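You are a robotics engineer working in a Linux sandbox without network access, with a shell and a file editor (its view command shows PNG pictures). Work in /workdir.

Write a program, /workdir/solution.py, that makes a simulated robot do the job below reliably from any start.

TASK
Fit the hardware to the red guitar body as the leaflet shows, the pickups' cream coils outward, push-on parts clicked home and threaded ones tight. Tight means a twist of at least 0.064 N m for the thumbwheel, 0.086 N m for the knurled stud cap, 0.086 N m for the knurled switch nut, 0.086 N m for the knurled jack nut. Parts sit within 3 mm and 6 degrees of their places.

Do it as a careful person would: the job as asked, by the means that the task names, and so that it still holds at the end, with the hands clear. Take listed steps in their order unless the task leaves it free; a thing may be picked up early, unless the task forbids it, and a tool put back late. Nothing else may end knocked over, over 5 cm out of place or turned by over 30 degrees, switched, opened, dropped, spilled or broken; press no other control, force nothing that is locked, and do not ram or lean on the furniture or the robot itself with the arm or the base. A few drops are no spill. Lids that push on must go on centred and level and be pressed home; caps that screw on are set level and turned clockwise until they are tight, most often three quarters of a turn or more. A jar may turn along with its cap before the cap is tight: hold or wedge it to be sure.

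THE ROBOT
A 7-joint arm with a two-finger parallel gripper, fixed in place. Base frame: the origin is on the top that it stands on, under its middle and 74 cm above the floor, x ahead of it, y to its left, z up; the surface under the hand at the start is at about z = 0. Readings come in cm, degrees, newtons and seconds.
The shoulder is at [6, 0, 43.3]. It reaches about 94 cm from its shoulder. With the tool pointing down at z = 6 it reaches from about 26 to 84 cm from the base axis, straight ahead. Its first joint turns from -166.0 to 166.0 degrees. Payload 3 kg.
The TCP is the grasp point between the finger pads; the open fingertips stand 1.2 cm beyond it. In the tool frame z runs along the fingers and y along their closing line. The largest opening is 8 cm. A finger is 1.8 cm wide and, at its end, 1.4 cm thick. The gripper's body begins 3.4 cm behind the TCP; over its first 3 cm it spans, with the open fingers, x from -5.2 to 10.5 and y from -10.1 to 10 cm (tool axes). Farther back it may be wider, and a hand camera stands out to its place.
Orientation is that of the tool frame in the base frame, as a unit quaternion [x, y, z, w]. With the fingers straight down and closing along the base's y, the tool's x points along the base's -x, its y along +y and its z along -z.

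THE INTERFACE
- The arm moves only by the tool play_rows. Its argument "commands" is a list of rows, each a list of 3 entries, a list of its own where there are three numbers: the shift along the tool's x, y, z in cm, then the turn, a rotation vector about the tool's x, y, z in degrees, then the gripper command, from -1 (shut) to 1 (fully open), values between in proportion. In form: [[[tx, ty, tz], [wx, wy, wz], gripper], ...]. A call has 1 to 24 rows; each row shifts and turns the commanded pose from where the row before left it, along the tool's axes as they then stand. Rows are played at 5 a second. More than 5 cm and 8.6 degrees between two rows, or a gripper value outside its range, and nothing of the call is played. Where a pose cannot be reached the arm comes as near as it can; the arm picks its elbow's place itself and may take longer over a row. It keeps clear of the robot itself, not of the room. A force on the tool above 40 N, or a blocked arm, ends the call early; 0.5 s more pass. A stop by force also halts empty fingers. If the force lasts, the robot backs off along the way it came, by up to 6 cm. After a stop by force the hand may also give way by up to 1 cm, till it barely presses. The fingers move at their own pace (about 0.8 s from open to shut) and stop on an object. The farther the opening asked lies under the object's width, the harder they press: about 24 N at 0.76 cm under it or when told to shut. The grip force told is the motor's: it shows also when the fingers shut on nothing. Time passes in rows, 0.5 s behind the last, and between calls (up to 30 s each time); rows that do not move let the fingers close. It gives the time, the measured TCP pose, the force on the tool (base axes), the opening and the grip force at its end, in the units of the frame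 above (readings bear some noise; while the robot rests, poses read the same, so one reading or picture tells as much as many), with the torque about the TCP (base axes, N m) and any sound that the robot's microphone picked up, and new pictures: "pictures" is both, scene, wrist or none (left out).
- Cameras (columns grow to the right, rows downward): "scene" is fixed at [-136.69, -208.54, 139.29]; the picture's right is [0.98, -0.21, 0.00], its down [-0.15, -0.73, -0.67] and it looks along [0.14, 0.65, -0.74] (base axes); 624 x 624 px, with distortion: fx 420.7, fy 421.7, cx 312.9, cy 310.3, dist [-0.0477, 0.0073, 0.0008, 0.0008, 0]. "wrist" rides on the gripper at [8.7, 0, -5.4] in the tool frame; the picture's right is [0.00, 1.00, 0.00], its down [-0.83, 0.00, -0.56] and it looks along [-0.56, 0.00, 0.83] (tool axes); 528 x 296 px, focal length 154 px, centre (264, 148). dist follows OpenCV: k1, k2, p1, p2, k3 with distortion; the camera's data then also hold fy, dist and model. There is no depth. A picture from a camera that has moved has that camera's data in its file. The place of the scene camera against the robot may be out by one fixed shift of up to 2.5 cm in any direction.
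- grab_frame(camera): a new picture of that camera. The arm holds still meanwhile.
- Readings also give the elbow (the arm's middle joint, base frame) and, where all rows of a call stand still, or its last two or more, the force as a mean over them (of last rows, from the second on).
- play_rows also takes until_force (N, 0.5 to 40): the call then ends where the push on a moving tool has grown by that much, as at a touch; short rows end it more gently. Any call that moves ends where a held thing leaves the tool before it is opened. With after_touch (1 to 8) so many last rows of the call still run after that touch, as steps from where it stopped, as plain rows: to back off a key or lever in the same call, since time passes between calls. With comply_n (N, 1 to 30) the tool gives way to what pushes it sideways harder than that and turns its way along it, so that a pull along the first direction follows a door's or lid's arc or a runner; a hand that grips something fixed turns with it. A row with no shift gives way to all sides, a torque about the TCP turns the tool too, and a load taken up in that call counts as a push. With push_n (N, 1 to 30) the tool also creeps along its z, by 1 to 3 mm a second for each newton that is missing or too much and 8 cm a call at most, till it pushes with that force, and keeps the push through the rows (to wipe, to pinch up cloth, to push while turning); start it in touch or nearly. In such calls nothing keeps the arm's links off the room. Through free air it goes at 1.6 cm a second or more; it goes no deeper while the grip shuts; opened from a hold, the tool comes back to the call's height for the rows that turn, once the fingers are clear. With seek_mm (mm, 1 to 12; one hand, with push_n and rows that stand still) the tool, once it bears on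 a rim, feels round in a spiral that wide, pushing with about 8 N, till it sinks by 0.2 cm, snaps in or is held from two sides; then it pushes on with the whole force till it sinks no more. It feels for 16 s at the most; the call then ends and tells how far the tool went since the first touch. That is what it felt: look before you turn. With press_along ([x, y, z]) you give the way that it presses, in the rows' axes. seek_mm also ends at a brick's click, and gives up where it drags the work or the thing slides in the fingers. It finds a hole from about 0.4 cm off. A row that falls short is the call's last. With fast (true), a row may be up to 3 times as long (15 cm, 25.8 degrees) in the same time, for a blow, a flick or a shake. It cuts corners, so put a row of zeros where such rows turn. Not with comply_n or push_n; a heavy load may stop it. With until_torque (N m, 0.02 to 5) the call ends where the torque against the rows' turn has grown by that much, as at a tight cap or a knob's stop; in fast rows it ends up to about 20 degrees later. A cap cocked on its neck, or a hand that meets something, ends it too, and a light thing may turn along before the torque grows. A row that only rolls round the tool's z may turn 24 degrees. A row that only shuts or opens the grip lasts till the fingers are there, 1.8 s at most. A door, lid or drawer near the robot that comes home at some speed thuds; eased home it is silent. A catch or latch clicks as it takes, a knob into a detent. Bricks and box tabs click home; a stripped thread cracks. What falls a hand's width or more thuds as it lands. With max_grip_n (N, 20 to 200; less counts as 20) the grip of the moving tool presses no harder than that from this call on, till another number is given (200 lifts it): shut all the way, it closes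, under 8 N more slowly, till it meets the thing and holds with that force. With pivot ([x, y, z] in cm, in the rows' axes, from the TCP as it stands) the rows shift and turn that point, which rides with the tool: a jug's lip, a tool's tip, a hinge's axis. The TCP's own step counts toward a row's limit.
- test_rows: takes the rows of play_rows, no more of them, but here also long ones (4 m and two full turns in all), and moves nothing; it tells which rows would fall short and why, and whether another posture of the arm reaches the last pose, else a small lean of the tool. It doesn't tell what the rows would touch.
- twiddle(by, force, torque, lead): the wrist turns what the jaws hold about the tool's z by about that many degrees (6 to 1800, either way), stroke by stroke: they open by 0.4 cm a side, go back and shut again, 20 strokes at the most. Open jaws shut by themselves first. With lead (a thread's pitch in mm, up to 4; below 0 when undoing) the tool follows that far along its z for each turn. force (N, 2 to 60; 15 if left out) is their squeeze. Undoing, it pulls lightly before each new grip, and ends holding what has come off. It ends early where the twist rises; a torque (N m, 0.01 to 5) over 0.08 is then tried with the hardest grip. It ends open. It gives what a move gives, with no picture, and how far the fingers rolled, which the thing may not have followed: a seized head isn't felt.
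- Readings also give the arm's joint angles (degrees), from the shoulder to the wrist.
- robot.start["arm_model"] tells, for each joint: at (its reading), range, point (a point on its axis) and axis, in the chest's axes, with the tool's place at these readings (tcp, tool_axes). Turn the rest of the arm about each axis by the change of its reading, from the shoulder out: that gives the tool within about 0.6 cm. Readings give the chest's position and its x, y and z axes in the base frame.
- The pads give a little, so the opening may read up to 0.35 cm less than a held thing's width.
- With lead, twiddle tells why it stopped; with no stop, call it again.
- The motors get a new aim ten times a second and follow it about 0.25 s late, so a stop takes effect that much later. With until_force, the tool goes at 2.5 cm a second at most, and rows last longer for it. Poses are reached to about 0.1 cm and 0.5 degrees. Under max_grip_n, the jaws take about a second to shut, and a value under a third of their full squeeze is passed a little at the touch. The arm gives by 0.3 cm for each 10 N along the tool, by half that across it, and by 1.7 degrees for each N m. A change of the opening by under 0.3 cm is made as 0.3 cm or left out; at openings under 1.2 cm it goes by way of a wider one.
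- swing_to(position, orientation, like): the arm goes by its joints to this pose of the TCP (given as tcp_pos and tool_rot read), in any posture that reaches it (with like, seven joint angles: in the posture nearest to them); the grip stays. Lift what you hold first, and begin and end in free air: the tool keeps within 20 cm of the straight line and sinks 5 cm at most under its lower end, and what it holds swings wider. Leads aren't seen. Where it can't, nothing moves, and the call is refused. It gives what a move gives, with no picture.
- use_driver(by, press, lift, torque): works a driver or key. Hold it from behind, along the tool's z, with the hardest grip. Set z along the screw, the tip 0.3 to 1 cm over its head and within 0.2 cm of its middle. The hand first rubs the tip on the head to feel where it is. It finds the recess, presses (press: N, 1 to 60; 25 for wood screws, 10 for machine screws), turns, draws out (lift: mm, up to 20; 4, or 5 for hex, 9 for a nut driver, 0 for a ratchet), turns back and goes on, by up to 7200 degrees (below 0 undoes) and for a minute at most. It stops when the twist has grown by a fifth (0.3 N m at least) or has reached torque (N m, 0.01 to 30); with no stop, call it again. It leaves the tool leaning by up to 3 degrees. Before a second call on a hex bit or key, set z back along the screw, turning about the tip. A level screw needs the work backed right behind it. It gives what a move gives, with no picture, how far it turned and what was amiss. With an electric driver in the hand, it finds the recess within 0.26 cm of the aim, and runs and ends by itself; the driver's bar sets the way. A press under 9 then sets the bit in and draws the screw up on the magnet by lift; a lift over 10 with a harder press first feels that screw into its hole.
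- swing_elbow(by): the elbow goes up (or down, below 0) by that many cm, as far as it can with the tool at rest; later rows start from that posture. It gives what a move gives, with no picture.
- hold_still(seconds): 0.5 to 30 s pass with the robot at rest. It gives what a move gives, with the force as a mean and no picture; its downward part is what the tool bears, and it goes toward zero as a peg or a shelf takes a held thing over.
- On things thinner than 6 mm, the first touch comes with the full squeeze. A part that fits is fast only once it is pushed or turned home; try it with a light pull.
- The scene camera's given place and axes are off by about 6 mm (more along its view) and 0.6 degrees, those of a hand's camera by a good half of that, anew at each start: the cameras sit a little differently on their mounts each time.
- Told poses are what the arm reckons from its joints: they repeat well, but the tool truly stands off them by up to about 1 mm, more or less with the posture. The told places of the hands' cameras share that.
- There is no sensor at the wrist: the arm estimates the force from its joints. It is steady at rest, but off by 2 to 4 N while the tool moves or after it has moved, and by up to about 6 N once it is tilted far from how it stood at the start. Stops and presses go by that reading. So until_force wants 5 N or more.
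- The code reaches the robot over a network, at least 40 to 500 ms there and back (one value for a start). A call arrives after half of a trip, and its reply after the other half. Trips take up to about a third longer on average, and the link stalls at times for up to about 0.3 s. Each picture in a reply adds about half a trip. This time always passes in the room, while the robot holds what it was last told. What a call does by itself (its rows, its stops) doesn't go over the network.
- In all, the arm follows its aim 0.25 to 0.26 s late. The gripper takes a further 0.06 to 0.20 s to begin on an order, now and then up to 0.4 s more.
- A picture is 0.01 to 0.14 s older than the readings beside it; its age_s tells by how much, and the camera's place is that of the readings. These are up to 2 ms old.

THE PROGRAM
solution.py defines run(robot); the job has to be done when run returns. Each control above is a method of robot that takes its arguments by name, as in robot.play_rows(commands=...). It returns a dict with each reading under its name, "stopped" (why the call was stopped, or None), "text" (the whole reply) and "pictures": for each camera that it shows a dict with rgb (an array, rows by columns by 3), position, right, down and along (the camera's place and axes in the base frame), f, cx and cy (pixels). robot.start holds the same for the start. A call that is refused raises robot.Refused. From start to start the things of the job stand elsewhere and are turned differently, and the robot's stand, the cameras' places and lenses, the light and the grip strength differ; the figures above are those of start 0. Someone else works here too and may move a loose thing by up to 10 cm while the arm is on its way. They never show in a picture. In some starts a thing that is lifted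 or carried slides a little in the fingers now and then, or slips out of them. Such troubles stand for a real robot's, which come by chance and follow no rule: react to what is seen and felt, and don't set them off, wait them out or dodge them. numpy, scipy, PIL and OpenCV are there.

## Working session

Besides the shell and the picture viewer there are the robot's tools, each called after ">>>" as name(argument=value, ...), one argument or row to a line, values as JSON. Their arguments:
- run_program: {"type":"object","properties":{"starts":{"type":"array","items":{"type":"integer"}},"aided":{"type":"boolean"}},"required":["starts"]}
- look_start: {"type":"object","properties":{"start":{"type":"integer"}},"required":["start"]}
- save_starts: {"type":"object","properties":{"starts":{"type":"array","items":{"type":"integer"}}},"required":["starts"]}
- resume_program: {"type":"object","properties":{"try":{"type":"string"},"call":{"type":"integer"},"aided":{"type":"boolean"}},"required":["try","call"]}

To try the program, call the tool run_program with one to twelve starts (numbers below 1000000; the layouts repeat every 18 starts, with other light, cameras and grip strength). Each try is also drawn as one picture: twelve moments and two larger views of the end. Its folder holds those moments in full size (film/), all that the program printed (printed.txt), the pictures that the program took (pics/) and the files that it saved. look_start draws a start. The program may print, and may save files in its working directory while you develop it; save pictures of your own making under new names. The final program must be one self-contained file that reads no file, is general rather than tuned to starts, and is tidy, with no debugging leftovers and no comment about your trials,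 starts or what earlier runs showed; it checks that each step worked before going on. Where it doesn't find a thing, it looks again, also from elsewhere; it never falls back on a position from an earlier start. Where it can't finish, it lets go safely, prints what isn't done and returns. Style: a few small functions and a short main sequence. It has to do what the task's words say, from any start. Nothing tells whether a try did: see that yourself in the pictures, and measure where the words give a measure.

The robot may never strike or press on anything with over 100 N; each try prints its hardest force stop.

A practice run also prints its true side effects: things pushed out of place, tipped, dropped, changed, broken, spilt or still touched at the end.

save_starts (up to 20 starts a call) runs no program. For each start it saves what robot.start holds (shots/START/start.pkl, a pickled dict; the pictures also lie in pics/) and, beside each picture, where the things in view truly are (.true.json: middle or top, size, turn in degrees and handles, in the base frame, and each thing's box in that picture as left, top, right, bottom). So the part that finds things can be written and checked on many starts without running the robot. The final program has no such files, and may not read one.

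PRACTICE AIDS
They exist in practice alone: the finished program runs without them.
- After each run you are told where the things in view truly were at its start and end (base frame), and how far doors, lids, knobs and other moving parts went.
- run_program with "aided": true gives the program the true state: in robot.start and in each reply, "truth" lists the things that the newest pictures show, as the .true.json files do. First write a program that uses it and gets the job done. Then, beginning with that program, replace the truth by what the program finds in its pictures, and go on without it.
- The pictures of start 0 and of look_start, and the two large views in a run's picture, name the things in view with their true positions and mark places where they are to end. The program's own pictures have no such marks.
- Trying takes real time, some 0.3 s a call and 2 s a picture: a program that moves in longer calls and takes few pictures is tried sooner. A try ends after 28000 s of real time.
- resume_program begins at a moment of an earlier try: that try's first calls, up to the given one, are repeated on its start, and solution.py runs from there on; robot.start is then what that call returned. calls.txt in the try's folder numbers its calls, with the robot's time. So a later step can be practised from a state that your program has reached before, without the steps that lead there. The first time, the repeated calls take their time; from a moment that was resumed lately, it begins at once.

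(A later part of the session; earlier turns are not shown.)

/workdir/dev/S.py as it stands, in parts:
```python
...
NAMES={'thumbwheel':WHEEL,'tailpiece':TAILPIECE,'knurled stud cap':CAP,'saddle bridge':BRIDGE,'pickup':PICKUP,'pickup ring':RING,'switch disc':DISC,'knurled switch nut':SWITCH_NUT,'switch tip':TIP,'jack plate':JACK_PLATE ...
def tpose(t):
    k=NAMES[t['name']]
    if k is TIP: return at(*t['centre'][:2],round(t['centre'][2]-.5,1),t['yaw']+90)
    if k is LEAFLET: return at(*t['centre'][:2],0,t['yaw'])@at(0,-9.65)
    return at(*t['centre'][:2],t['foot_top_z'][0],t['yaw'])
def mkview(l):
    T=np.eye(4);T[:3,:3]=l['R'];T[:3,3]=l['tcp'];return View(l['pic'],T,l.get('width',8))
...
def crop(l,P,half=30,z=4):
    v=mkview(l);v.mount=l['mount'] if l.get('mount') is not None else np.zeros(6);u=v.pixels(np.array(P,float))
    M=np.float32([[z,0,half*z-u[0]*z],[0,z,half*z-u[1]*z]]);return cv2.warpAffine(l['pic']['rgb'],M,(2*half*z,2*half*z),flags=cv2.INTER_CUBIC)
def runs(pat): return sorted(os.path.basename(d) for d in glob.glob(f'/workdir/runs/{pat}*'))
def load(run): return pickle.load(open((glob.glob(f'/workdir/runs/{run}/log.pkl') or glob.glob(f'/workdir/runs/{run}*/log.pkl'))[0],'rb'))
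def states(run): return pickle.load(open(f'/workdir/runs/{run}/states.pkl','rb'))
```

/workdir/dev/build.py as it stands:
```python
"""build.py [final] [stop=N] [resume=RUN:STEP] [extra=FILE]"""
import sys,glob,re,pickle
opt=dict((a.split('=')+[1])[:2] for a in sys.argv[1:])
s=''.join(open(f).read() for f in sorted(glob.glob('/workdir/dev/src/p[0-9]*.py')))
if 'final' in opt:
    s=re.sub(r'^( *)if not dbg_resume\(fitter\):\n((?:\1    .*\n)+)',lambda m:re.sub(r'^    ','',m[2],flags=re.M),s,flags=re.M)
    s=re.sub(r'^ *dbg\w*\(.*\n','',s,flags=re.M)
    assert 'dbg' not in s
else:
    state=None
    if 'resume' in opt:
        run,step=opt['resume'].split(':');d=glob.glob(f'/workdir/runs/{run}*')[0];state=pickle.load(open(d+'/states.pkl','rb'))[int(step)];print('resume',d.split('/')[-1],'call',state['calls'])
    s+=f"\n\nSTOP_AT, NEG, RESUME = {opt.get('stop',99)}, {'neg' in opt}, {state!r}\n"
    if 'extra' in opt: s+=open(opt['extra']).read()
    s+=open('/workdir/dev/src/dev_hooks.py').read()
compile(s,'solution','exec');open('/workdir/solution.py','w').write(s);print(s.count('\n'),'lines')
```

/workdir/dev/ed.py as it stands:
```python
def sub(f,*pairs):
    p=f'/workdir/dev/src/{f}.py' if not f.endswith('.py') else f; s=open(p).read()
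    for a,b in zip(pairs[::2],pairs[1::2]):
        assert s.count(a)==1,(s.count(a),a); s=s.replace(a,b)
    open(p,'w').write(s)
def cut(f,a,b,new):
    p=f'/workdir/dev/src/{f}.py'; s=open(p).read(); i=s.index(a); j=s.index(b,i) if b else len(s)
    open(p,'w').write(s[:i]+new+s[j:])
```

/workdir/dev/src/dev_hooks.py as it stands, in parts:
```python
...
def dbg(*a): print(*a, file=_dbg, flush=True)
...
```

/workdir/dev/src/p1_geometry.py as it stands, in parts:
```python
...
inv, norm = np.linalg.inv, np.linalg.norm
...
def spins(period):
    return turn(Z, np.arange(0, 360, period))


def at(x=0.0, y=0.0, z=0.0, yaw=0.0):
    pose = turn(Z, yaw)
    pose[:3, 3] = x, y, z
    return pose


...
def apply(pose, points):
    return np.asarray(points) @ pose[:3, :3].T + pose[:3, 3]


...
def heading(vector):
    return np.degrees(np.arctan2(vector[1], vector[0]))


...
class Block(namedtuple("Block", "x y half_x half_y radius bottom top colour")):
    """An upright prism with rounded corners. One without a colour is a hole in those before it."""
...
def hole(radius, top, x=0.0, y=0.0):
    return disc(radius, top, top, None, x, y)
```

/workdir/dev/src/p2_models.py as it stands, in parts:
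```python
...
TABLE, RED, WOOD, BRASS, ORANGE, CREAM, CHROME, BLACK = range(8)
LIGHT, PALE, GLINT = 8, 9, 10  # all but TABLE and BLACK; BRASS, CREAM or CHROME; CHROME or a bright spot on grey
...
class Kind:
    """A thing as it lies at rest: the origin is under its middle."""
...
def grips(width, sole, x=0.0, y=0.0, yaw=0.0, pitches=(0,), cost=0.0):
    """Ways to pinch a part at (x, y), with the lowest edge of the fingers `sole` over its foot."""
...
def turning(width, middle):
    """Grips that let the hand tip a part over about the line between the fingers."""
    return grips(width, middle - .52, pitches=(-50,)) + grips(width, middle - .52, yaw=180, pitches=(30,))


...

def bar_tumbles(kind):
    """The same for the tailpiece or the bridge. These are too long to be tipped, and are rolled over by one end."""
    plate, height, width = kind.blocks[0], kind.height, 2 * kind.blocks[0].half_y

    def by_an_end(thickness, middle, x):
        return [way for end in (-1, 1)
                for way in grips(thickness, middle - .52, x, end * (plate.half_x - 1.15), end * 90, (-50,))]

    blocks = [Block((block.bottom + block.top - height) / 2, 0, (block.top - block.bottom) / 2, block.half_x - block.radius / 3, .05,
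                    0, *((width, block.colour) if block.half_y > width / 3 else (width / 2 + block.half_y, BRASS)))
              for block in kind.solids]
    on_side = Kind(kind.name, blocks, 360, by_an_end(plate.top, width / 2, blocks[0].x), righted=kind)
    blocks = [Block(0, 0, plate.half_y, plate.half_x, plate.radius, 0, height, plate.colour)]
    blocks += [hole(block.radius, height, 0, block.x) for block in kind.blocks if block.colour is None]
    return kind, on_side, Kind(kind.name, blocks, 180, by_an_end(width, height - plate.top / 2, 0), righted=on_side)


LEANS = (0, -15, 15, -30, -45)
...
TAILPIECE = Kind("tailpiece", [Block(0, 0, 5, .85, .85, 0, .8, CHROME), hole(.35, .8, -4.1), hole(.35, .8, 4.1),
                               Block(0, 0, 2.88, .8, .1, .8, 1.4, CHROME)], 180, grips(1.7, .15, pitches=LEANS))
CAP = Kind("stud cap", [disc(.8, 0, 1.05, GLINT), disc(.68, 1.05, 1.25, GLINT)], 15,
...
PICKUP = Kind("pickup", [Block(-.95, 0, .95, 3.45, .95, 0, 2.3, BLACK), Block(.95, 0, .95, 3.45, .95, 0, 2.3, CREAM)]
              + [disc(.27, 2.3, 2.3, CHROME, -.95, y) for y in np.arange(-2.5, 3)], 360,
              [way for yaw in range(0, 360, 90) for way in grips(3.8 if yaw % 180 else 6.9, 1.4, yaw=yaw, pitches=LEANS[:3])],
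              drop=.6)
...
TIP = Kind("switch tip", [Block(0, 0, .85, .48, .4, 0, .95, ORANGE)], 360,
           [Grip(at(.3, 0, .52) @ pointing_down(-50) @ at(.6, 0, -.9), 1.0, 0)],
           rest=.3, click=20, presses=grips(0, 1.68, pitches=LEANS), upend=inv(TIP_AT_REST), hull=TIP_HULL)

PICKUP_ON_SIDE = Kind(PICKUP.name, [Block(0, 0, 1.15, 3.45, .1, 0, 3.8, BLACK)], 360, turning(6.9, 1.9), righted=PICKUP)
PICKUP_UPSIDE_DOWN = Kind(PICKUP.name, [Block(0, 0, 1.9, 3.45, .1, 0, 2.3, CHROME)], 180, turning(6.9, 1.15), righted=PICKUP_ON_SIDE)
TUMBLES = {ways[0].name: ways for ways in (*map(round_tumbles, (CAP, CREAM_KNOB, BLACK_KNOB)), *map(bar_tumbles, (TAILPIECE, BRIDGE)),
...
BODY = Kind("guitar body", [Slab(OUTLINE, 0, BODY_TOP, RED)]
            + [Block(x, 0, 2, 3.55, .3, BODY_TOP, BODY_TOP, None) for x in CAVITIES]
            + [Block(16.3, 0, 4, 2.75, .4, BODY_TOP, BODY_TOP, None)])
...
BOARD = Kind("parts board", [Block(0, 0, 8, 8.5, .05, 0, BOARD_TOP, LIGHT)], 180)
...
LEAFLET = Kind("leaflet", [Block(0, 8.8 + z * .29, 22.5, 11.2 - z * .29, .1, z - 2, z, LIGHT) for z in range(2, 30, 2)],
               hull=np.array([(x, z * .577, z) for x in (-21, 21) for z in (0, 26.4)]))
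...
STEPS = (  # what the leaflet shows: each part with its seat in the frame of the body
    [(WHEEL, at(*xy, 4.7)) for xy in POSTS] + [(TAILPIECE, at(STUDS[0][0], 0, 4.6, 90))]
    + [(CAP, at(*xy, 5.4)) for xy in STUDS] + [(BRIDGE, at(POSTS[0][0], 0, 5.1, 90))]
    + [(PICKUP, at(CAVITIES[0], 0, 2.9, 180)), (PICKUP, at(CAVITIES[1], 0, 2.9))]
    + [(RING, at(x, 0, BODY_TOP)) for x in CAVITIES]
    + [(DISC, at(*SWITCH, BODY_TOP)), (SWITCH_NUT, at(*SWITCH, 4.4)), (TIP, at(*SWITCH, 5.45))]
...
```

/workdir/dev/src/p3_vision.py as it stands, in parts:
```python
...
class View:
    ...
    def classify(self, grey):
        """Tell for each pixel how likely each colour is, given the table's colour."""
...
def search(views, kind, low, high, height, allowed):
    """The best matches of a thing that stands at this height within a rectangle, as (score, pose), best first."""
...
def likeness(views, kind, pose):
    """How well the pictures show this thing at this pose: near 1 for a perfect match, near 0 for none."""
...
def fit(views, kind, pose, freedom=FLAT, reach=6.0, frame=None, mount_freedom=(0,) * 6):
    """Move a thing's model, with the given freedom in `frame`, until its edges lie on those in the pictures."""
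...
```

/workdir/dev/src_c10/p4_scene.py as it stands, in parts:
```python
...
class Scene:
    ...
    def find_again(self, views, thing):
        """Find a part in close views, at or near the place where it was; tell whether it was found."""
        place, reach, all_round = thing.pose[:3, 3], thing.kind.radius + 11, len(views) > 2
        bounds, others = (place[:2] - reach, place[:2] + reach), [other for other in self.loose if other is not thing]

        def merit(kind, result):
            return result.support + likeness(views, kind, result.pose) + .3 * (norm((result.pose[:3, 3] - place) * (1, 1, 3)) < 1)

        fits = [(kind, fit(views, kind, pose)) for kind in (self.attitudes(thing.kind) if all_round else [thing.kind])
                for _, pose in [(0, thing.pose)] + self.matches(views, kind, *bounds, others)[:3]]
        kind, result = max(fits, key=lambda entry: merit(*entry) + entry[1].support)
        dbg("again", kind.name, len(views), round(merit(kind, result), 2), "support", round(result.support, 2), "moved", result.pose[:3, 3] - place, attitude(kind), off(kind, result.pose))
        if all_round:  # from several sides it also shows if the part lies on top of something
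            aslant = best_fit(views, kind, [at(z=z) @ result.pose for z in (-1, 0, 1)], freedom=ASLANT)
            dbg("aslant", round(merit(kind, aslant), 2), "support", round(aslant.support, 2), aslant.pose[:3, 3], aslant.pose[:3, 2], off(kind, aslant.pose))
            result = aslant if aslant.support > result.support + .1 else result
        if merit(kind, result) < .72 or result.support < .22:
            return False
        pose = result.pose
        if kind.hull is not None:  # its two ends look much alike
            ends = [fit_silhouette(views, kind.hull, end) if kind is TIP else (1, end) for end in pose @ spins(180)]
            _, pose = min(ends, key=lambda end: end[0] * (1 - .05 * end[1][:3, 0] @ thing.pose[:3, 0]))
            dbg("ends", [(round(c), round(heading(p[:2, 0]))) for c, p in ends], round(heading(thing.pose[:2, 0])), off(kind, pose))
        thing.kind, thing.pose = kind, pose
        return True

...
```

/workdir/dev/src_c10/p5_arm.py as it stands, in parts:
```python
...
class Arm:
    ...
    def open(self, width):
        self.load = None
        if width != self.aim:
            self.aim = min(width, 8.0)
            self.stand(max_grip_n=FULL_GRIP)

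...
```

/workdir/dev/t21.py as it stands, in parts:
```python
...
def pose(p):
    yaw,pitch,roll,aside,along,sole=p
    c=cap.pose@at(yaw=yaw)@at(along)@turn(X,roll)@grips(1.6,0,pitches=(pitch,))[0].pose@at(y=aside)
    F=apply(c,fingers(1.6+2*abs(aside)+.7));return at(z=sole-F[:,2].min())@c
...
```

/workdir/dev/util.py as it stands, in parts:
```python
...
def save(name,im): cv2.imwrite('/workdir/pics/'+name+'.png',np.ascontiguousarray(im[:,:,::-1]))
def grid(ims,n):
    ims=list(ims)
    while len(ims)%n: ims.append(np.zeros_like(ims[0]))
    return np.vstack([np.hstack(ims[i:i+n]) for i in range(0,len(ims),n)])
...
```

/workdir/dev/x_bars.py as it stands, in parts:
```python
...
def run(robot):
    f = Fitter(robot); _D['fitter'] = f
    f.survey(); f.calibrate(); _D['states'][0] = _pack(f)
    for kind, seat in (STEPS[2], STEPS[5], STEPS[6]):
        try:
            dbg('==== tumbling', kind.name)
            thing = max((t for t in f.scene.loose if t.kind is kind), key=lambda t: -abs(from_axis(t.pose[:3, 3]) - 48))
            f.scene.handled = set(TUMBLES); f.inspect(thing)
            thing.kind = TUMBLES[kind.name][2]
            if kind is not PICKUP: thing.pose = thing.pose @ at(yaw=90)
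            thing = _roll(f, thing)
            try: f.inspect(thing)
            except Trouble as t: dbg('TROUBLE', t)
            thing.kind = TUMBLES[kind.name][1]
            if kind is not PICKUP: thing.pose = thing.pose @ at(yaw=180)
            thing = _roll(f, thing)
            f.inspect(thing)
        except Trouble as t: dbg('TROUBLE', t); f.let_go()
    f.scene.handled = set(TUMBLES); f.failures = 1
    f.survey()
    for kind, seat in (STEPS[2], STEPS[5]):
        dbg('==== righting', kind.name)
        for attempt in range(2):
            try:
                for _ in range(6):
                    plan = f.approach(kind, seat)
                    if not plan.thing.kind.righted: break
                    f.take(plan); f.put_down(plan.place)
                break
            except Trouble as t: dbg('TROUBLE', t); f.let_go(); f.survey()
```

```bash
cd /workdir/dev; cat > t39.py <<'E'
from S import *
import sys
def sets(run):
    L=load(run); out=[]; cur=[]
    for l in L+[dict(by=[])]:
        if 'inspect' in l['by'] and (not cur or l['call']-cur[-1]['call']<9) and len(cur)<5: cur.append(l)
        else:
            if len(cur)>2: out.append(cur)
            cur=[l] if 'inspect' in l['by'] else []
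    res=[]
    for c in out:
        ts=[t for l in c for t in l['truth'] if t['name'] in NAMES and NAMES[t['name']] not in (BODY,BOARD,LEAFLET)]
        mid=np.mean([l['tcp']+l['R'][:,2]*7 for l in c],0)
        t=min(ts,key=lambda t:norm(np.array(t['centre'])[:2]-mid[:2])); res.append((t,c))
    return res
def views_of(c,run):
    grey=np.float32(list(states(run).values())[0]['grey']); vs=[]
    for l in c:
        v=mkview(l); v.mount=l['mount']; v.classify(grey); vs.append(v)
    return vs
if __name__=='__main__':
    ims=[];seen=set()
    for run in runs('044'):
        for t,c in sets(run):
            key=(run,t['name'],t.get('tilt'))
            if key in seen or (t['name']=='saddle bridge') or (t['name']=='pickup' and t.get('tilt',0)<45) or (t['name']=='tailpiece' and run[-1]=='1'): continue
            seen.add(key); print(run,t)
            ims+=[crop(l,t['centre'],56,3) if False else cv2.resize(crop(l,t['centre'],56,3),(280,280),interpolation=cv2.INTER_AREA) for l in c]
    save('a',grid(ims,5))
E
python t39.py
```

```text
044_start61 {'name': 'pickup', 'centre': [3.1, -52.2, 1.9], 'size': [3.8, 6.9, 2.3], 'yaw': -3.0, 'tilt': 90, 'foot_top_z': [0.0, 3.8]}
044_start63 {'name': 'tailpiece', 'centre': [17.6, 49.0, 0.7], 'size': [10.0, 1.7, 1.4], 'yaw': 18.0, 'tilt': 0, 'foot_top_z': [0.0, 1.4]}
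044_start63 {'name': 'tailpiece', 'centre': [18.9, 49.7, 0.9], 'size': [10.0, 1.7, 1.4], 'yaw': -175.0, 'tilt': 90, 'foot_top_z': [0.0, 1.7]}
044_start63 {'name': 'pickup', 'centre': [18.7, -40.3, 1.9], 'size': [3.8, 6.9, 2.3], 'yaw': 4.0, 'tilt': 90, 'foot_top_z': [0.0, 3.8]}
044_start63 {'name': 'pickup', 'centre': [19.1, -39.8, 1.2], 'size': [3.8, 6.9, 2.3], 'yaw': -120.0, 'tilt': 180, 'foot_top_z': [0.0, 2.3]}
```

View /workdir/pics/a.png

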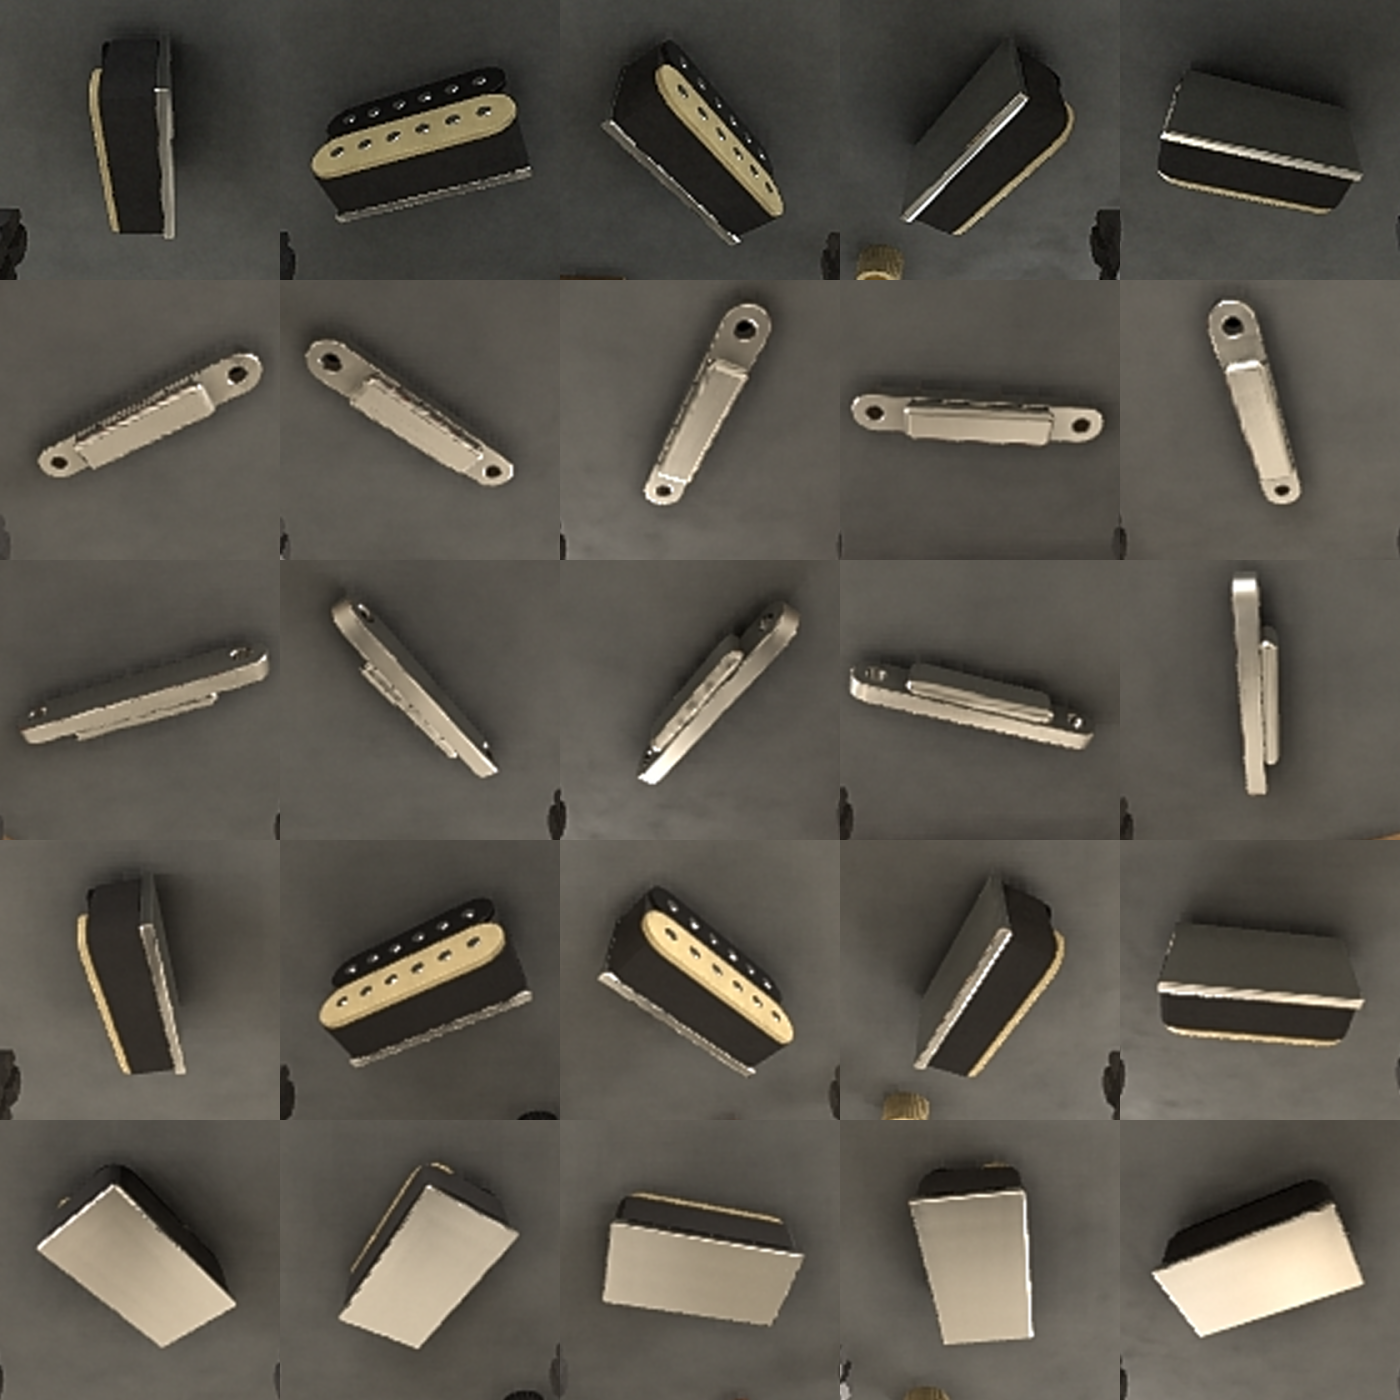

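```bash
cd /workdir/dev; cat > t40.py <<'E'
from t39 import *
np.set_printoptions(precision=2,suppress=True,linewidth=200)
D=[]
for run in runs('044'):
    for t,c in sets(run):
        if t['name']=='tailpiece' and t['tilt']==0: D.append((tpose(t),views_of(c,run)))
S1=[]
for run in runs('043'):
    if run.endswith('57'): continue
    L=load(run); c=[l for l in L if l['step']==2 and l['by'][-1]=='approach']
    for l in c[:2]:
        t=[t for t in l['truth'] if t['name']=='tailpiece']
        if t: S1.append((tpose(t[0]),views_of([l],run)))
print(len(D),len(S1))
for hx,hy,top,r in [(2.88,.8,1.4,.1),(2.88,.7,1.4,.1),(2.88,.62,1.4,.1),(2.88,.55,1.4,.1),(2.88,.48,1.4,.1),(2.88,.62,1.3,.1),(2.88,.7,1.3,.1),(2.8,.55,1.4,.1),(2.95,.62,1.4,.1)]:
    k=Kind("tailpiece", [Block(0, 0, 5, .85, .85, 0, .8, CHROME), hole(.35, .8, -4.1), hole(.35, .8, 4.1),Block(0, 0, hx, hy, r, .8, top, CHROME)], 180)
    a=[fit(v,k,p) for p,v in D]; b=[fit(v,k,p) for p,v in S1]
    e=np.array([(inv(p)@f.pose)[:2,3] for (p,v),f in zip(S1,b)]); y=[heading((inv(p)@f.pose)[:2,0]) for (p,v),f in zip(S1,b)]
    print(hx,hy,top,np.array([f.support for f in a]),round(np.mean([f.support for f in b]),2),np.sqrt((e**2).mean(0)),round(np.std(y),2))
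E
python t40.py
```

```text
2 22
2.88 0.8 1.4 [0.4  0.36] 0.45 [0.05 0.08] 0.93
2.88 0.7 1.4 [0.47 0.4 ] 0.44 [0.05 0.06] 0.53
2.88 0.62 1.4 [0.54 0.5 ] 0.4 [0.05 0.07] 0.57
2.88 0.55 1.4 [0.48 0.42] 0.4 [0.05 0.08] 0.9
2.88 0.48 1.4 [0.43 0.4 ] 0.41 [0.06 0.1 ] 1.32
2.88 0.62 1.3 [0.46 0.42] 0.4 [0.06 0.08] 0.99
2.88 0.7 1.3 [0.58 0.54] 0.44 [0.06 0.06] 0.6
2.8 0.55 1.4 [0.48 0.43] 0.41 [0.05 0.08] 0.93
2.95 0.62 1.4 [0.54 0.48] 0.4 [0.05 0.07] 0.57
```

```bash
cd /workdir/dev; cat > t41.py <<'E'
from t39 import *
np.set_printoptions(precision=2,suppress=True,linewidth=200)
def side(blocks): return Kind('pickup',blocks,360)
M={'2b':side([Block(.05,0,.9,3.1,.1,0,3.72,BLACK),Block(-1,0,.15,3.45,.05,0,3.8,GLINT)]),
   '2c':side([Block(.05,0,.9,3.1,.1,0,3.72,BLACK),Block(-1,0,.15,3.45,.05,0,3.8,CHROME)]),
   '3':side([Block(.03,0,.88,3.1,.1,0,3.72,BLACK),Block(-1,0,.15,3.45,.05,0,3.8,CHROME),Block(1.03,0,.12,2.9,.05,0,3.8,CREAM)]),
   '3p':side([Block(.05,0,.9,3.0,.1,0,3.7,BLACK),Block(-1,0,.15,3.45,.05,0,3.8,CHROME),Block(1.05,0,.1,2.9,.05,0,3.8,CREAM)])}
for run in runs('044'):
    for t,c in sets(run):
        if t['name']=='pickup' and t['tilt']==90:
            v=views_of(c,run); print(run,t)
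            for n,k in list(M.items())+[('up',PICKUP),('inv',PICKUP_UPSIDE_DOWN)]:
                rs=[fit(v,k,p) for s,p in search(v,k,np.array(t['centre'][:2])-6,np.array(t['centre'][:2])+6,0,lambda xy:xy[:,0]<1e3)[:1] for p in p@spins(180)]
                print('  ',n,[(round(r.support,2),round(likeness(v,k,r.pose),2),(r.pose[:2,3]-t['centre'][:2]).round(2).tolist(),round(heading(r.pose[:2,0]))) for r in rs])
E
python t41.py | sed 's/np.float64//g'
```

```text
044_start61 {'name': 'pickup', 'centre': [3.1, -52.2, 1.9], 'size': [3.8, 6.9, 2.3], 'yaw': -3.0, 'tilt': 90, 'foot_top_z': [0.0, 3.8]}
   2b [((0.45), (0.66), [-0.01, 0.07], 179), ((0.47), (0.32), [0.01, 0.06], -1)]
   2c [((0.45), (0.49), [-0.01, 0.07], 179), ((0.47), (0.32), [0.01, 0.06], -1)]
   3 [((0.49), (0.46), [0.03, 0.07], 179), ((0.48), (0.24), [-0.0, 0.07], -1)]
   3p [((0.41), (0.46), [0.03, 0.18], 179), ((0.48), (0.23), [0.0, 0.2], -1)]
   up [((0.17), (0.14), [-1.28, -0.12], 0), ((0.17), (-0.07), [-1.26, 0.01], 179)]
   inv []
044_start63 {'name': 'pickup', 'centre': [18.7, -40.3, 1.9], 'size': [3.8, 6.9, 2.3], 'yaw': 4.0, 'tilt': 90, 'foot_top_z': [0.0, 3.8]}
   2b [((0.42), (0.68), [-0.09, -0.0], -151), ((0.48), (0.35), [-0.06, 0.02], 29)]
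   2c [((0.42), (0.51), [-0.08, -0.0], -151), ((0.48), (0.34), [-0.06, 0.02], 29)]
   3 [((0.48), (0.47), [-0.05, 0.02], -151), ((0.46), (0.25), [-0.06, 0.01], 29)]
   3p [((0.4), (0.46), [-0.12, 0.13], -151), ((0.45), (0.25), [-0.12, 0.13], 29)]
   up [((0.17), (0.11), [-1.08, -0.88], 30), ((0.21), (-0.04), [-1.13, -0.76], -151)]
   inv []
```

```bash
cd /workdir/dev; cat > t42.py <<'E'
import re,glob,sys,collections,numpy as np
np.set_printoptions(precision=2,suppress=True,linewidth=200)
D=collections.defaultdict(list);E=collections.defaultdict(list)
for f in [f for p in sys.argv[1:] for f in sorted(glob.glob(f'/workdir/runs/{p}*/dbg.txt'))]:
    L=[x for x in open(f).read().split('\n') if not x.startswith('  .')]
    for i,x in enumerate(L):
        m=re.match(r'seated (.*?) \[(.*?)\] (\S+) support (\S+) like (\S+)(.*)',x)
        if m:
            ok=L[i+1].startswith('check'); e=np.array(m[2].split(),float)
            (D if ok else E)[m[1]].append((float(m[4]),float(m[5]),np.hypot(*e[:2]),e[2],abs(float(m[3])),f.split('/')[3]))
for k,v in D.items():
    a=np.array([x[:5] for x in v]); s=a[:,0]+a[:,1]; o=np.argsort(s)
    print(f'{k:14s}',len(v),'sup',np.sort(a[:,0])[[0,1,len(a)//2]],'like',np.sort(a[:,1])[[0,1,len(a)//2]],'sum',s[o][[0,1,2,len(a)//2]],v[o[0]][5],'xy',np.sort(a[:,2])[-2:],'z',np.sort(a[:,3])[[0,1,-2,-1]],'yaw',a[:,4].max())
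for k,v in E.items(): print('not',k,[(x[0],x[1],round(x[2],2).item()) for x in v])
E
python t42.py 040 041 043
```

```text
thumbwheel     44 sup [0.44 0.44 0.56] like [0.46 0.47 0.55] sum [0.91 0.97 0.98 1.1 ] 040_start39 xy [0.11 0.11] z [-0.05 -0.02  0.17  0.19] yaw 0.0
tailpiece      22 sup [0.39 0.42 0.53] like [0.33 0.33 0.49] sum [0.8  0.84 0.86 0.98] 040_start23 xy [0.08 0.08] z [-0.27 -0.17 -0.01  0.12] yaw 0.6
stud cap       42 sup [0.41 0.43 0.52] like [0.37 0.42 0.56] sum [0.78 0.95 0.98 1.07] 040_start39 xy [0.07 0.07] z [-0.06 -0.03  0.19  0.2 ] yaw 0.0
bridge         20 sup [0.36 0.49 0.7 ] like [0.22 0.3  0.37] sum [0.76 0.88 0.92 1.05] 040_start39 xy [0.16 0.19] z [-0.04 -0.02  0.16  0.16] yaw 0.5
pickup         40 sup [0.59 0.6  0.71] like [0.47 0.53 0.64] sum [1.12 1.2  1.21 1.35] 040_start39 xy [0.15 0.2 ] z [-0.11 -0.1   0.04  0.05] yaw 1.1
pickup ring    40 sup [0.45 0.49 0.56] like [0.29 0.46 0.53] sum [0.88 0.96 0.99 1.1 ] 040_start35 xy [0.14 0.16] z [0.01 0.02 0.19 0.19] yaw 1.0
switch disc    20 sup [0.61 0.63 0.7 ] like [0.61 0.61 0.66] sum [1.27 1.29 1.29 1.36] 040_start26 xy [0.09 0.09] z [-0.05 -0.05  0.1   0.12] yaw 0.0
switch nut     20 sup [0.35 0.37 0.46] like [0.32 0.36 0.51] sum [0.7  0.74 0.75 0.95] 040_start39 xy [0.15 0.17] z [-0.1  -0.1   0.28  0.32] yaw 0.0
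switch tip     20 sup [0.38 0.38 0.53] like [0.4  0.46 0.53] sum [0.81 0.84 0.87 1.07] 043_start65 xy [0.1 0.1] z [-0.24 -0.05  0.04  0.07] yaw 0.1
jack plate     20 sup [0.59 0.68 0.71] like [0.53 0.65 0.87] sum [1.25 1.36 1.42 1.57] 043_start60 xy [0.09 0.09] z [-0.18 -0.14 -0.06 -0.05] yaw 0.9
jack nut       20 sup [0.5  0.52 0.58] like [0.57 0.57 0.63] sum [1.11 1.15 1.16 1.24] 040_start26 xy [0.15 0.15] z [0.02 0.03 0.26 0.27] yaw 0.0
control plate  20 sup [0.59 0.62 0.73] like [0.53 0.54 0.62] sum [1.17 1.18 1.19 1.35] 040_start50 xy [0.13 0.13] z [-0.02 -0.01  0.1   0.15] yaw 0.4
cream knob     40 sup [0.57 0.57 0.65] like [0.67 0.67 0.71] sum [1.24 1.24 1.26 1.35] 040_start39 xy [0.09 0.1 ] z [-0.13 -0.12  0.03  0.05] yaw 0.0
black knob     39 sup [0.46 0.47 0.52] like [0.46 0.47 0.57] sum [0.95 1.01 1.01 1.1 ] 040_start26 xy [0.15 0.15] z [-0.1  -0.08  0.21  0.24] yaw 0.0
not pickup [(0.27, 0.0, 0.13), (0.25, -0.0, 0.1)]
not pickup ring [(0.67, 0.54, 0.09), (0.39, -0.12, 0.18), (0.38, -0.14, 0.09), (0.37, -0.13, 0.13)]
not jack plate [(0.16, 0.01, 0.04)]
not black knob [(0.19, 0.02, 0.04), (0.17, 0.01, 0.11), (0.21, 0.01, 0.1), (0.15, 0.04, 0.05), (0.23, 0.02, 0.04), (0.19, -0.03, 0.09), (0.18, -0.02, 0.0), (0.22, -0.02, 0.06), (0.16, -0.02, 0.01), (0.23, -0.02, 0.03), (0.23, 0.01, 0.03)]
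not stud cap [(0.14, 0.16, 0.1), (0.52, 0.5, 0.05), (0.28, 0.34, 0.16), (0.26, 0.31, 0.15), (0.25, 0.33, 0.15), (0.37, 0.25, 0.11), (0.2, 0.15, 0.13), (0.36, 0.1, 0.15), (0.41, 0.07, 0.15), (0.3, 0.08, 0.12), (0.34, 0.11, 0.16), (0.4, 0.07, 0.15)]
not switch tip [(0.23, 0.04, 0.07), (0.25, 0.03, 0.08), (0.26, 0.02, 0.04), (0.32, 0.03, 0.16), (0.39, 0.03, 0.1)]
not tailpiece [(0.28, 0.06, 0.23), (0.22, 0.05, 0.17)]
not bridge [(0.15, 0.14, 0.05)]
```

```bash
cd /workdir/dev; cat > e.py <<'E'
from ed import *
cut('p2_models','def bar_tumbles(kind):','LEANS = ','''def bar_tumbles(kind):
    """The same for the tailpiece or the bridge. These are too long to be tipped, and are rolled over by one end."""
    plate, height = kind.blocks[0], kind.height
    half_width, hold = plate.half_y, kind.blocks[-1].half_x - .3

    def by_an_end(thickness, middle):
        return [way for end in (-1, 1) for way in grips(thickness, middle - .52, 0, end * hold, end * 90, (-50,))]

    blocks = [Block((block.bottom + block.top - height) / 2, 0, (block.top - block.bottom) / 2, block.half_x - block.radius / 3,
                    .05, 0, half_width + block.half_y, block.colour if block.half_y > .3 else BRASS) for block in kind.solids]
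    on_side = Kind(kind.name, blocks, 360, by_an_end(height, half_width), righted=kind)
    blocks = [Block(0, 0, half_width, plate.half_x, plate.radius, 0, height, plate.colour)]
    blocks += [hole(block.radius, height, 0, block.x) for block in kind.blocks if block.colour is None]
    return kind, on_side, Kind(kind.name, blocks, 180, by_an_end(2 * half_width, height - plate.top / 2), righted=on_side)


''')
sub('p2_models','Block(0, 0, 2.88, .8, .1, .8, 1.4, CHROME)','Block(0, 0, 2.88, .69, .1, .8, 1.35, CHROME)',
'''PICKUP_ON_SIDE = Kind(PICKUP.name, [Block(0, 0, 1.15, 3.45, .1, 0, 3.8, BLACK)], 360, turning(6.9, 1.9), righted=PICKUP)
''','''PICKUP_ON_SIDE = Kind(PICKUP.name, [Block(.1, 0, .95, 3.1, .1, 0, 3.72, BLACK), Block(-1, 0, .15, 3.45, .05, 0, 3.8, GLINT)],
                      360, turning(6.9, 1.9), righted=PICKUP)
''')
sub('p4_scene','''        pose = result.pose
        if kind.hull''','''        pose = at(z=max(0, -apply(result.pose, kind.points)[:, 2].min())) @ result.pose
        if kind.hull''')
E
python e.py; python - <<'E'
import re
s=open('/workdir/dev/x_bars.py').read()
s=s.replace("            if kind is not PICKUP: thing.pose = thing.pose @ at(yaw=180)\n","            thing.pose = thing.pose @ at(yaw=180)\n").replace("for kind, seat in (STEPS[2], STEPS[5]):\n        dbg('==== righting'","for kind, seat in (STEPS[2], STEPS[5], STEPS[6]):\n        dbg('==== righting'")
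open('/workdir/dev/x_bars.py','w').write(s)
E
cat > t43.py <<'E'
from S import *
k=TIP
print(apply(np.eye(4),TIP.points)[:,2].min())
E
python t43.py; python build.py extra=x_bars.py
```

```text
0.0
1768 lines
```

>>> run_program(
  starts=[61,57,68],
  aided=true,
)

```text
start 61: the program ran to its end; ended at 1429 s after 856 calls; force stops 0; side effects: none; picture: runs/045_start61/film.png
truly, at the start (base frame, cm): guitar body middle [37.7, -7.5, 3.2], turned -135.0 degrees; pickup middle [7.2, -46.9, 1.2], turned -155.0 degrees; pickup middle [-1.0, -24.0, 1.2], turned -127.0 degrees; tailpiece middle [49.9, 26.0, 0.7], turned 128.0 degrees; saddle bridge middle [63.5, 27.3, 0.7], turned -22.0 degrees; control plate middle [76.1, 1.4, 1.8], turned -157.0 degrees; switch disc middle [77.0, 8.3, 1.8], turned -157.0 degrees; jack plate middle [69.7, 5.2, 1.8], turned -157.0 degrees; pickup ring middle [24.5, -45.2, 2.1], turned -40.0 degrees; pickup ring middle [29.0, -49.0, 2.1], turned -40.0 degrees; knurled stud cap middle [66.0, 19.7, 0.6], turned 123.0 degrees; knurled stud cap middle [40.3, 28.2, 0.6], turned 109.0 degrees; volume knob middle [4.3, -16.5, 0.7], turned -172.0 degrees; tone knob middle [-9.8, -22.4, 0.7], turned -145.0 degrees; volume knob middle [6.3, -30.9, 0.7], turned -84.0 degrees; tone knob middle [1.7, -40.7, 0.7], turned -176.0 degrees
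truly, at the end (base frame, cm): guitar body middle [37.7, -7.5, 3.2], turned -135.0 degrees; pickup middle [3.8, -51.9, 1.2], turned -150.0 degrees; pickup middle [-1.0, -24.0, 1.2], turned -127.0 degrees; tailpiece middle [47.7, 22.3, 0.7], turned 140.0 degrees; saddle bridge middle [65.3, 32.1, 0.6], turned 167.0 degrees; control plate middle [76.1, 1.4, 1.8], turned -157.0 degrees; switch disc middle [77.0, 8.3, 1.8], turned -157.0 degrees; jack plate middle [69.7, 5.2, 1.8], turned -157.0 degrees; pickup ring middle [24.5, -45.2, 2.1], turned -40.0 degrees; pickup ring middle [29.0, -49.0, 2.1], turned -40.0 degrees; volume knob middle [4.3, -16.5, 0.7], turned -172.0 degrees; tone knob middle [-9.8, -22.4, 0.7], turned -145.0 degrees; tone knob middle [1.7, -40.7, 0.7], turned -176.0 degrees; knurled switch nut middle [22.6, -38.4, 2.0], turned -130.0 degrees; parts board middle [24.8, -45.5, 1.1], turned -130.0 degrees

start 57: the program ran to its end; ended at 1919 s after 1058 calls; force stops 0; side effects: none; picture: runs/045_start57/film.png
truly, at the start (base frame, cm): guitar body middle [29.8, -0.1, 3.2], turned -93.0 degrees; pickup middle [-1.7, -28.6, 1.2], turned 41.0 degrees; pickup middle [23.5, -36.2, 1.2], turned 91.0 degrees; control plate middle [50.5, 37.0, 1.8], turned -91.0 degrees; switch disc middle [44.6, 40.7, 1.8], turned -91.0 degrees; jack plate middle [44.4, 32.7, 1.8], turned -91.0 degrees; pickup ring middle [37.6, -33.5, 2.1], turned 0.0 degrees; pickup ring middle [43.5, -33.5, 2.1], turned 0.0 degrees; thumbwheel middle [39.1, 42.3, 1.9], turned -91.0 degrees; thumbwheel middle [39.0, 37.3, 1.9], turned -91.0 degrees; knurled jack nut middle [38.9, 32.3, 2.0], turned -91.0 degrees; leaflet middle [59.3, -9.5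, 13.3], turned -88.0 degrees; parts board middle [45.0, 37.2, 1.1], turned -91.0 degrees
truly, at the end (base frame, cm): guitar body middle [29.8, -0.1, 3.2], turned -93.0 degrees; pickup middle [-1.7, -28.6, 1.2], turned 41.0 degrees; pickup middle [13.3, -33.7, 1.2], turned 30.0 degrees; pickup ring middle [37.6, -33.5, 2.1], turned 0.0 degrees; pickup ring middle [43.5, -33.5, 2.1], turned 0.0 degrees; volume knob middle [23.1, -29.6, 0.7], turned -30.0 degrees; volume knob middle [23.9, -43.0, 0.7], turned 25.0 degrees; tone knob middle [1.2, -19.6, 0.7], turned -78.0 degrees; switch tip middle [19.4, -45.6, 0.5], turned -166.0 degrees; parts board middle [38.0, -33.5, 1.1], turned -90.0 degrees

start 68: the program ran to its end; ended at 1113 s after 687 calls; force stops 0; side effects: none; picture: runs/045_start68/film.png
truly, at the start (base frame, cm): guitar body middle [39.1, -5.6, 3.2], turned -133.0 degrees; pickup middle [6.1, -18.3, 1.2], turned 144.0 degrees; pickup middle [-10.9, -16.3, 1.2], turned -44.0 degrees; tailpiece middle [59.6, 27.0, 0.7], turned 169.0 degrees; saddle bridge middle [40.3, 27.9, 0.7], turned -15.0 degrees; control plate middle [70.0, 8.5, 1.8], turned -135.0 degrees; switch disc middle [68.2, 15.2, 1.8], turned -135.0 degrees; jack plate middle [62.6, 9.5, 1.8], turned -135.0 degrees; pickup ring middle [21.1, -32.7, 2.1], turned -47.0 degrees; pickup ring middle [25.1, -37.0, 2.1], turned -47.0 degrees; thumbwheel middle [65.4, 20.1, 1.9], turned -135.0 degrees; knurled stud cap middle [49.5, 28.7, 0.6], turned -33.0 degrees; thumbwheel middle [61.9, 16.6, 1.9], turned -135.0 degrees; knurled stud cap middle [43.7, 37.3, 0.6], turned 21.0 degrees; knurled jack nut middle [58.3, 13.1, 2.0], turned -135.0 degrees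; parts board middle [66.1, 12.4, 1.1], turned -135.0 degrees
truly, at the end (base frame, cm): guitar body middle [39.1, -5.6, 3.2], turned -133.0 degrees; pickup middle [6.1, -18.3, 1.2], turned 144.0 degrees; pickup middle [-10.9, -16.3, 1.2], turned -44.0 degrees; tailpiece middle [62.5, 33.6, 0.7], turned 131.0 degrees; saddle bridge middle [34.1, 29.4, 0.6], turned -89.0 degrees; pickup ring middle [21.1, -32.7, 2.1], turned -47.0 degrees; pickup ring middle [25.1, -37.0, 2.1], turned -47.0 degrees; volume knob middle [8.3, -28.3, 0.7], turned 167.0 degrees; volume knob middle [3.0, -30.1, 0.7], turned -11.0 degrees; knurled switch nut middle [20.1, -25.7, 2.0], turned -137.0 degrees; parts board middle [21.4, -33.0, 1.1], turned -137.0 degrees
```

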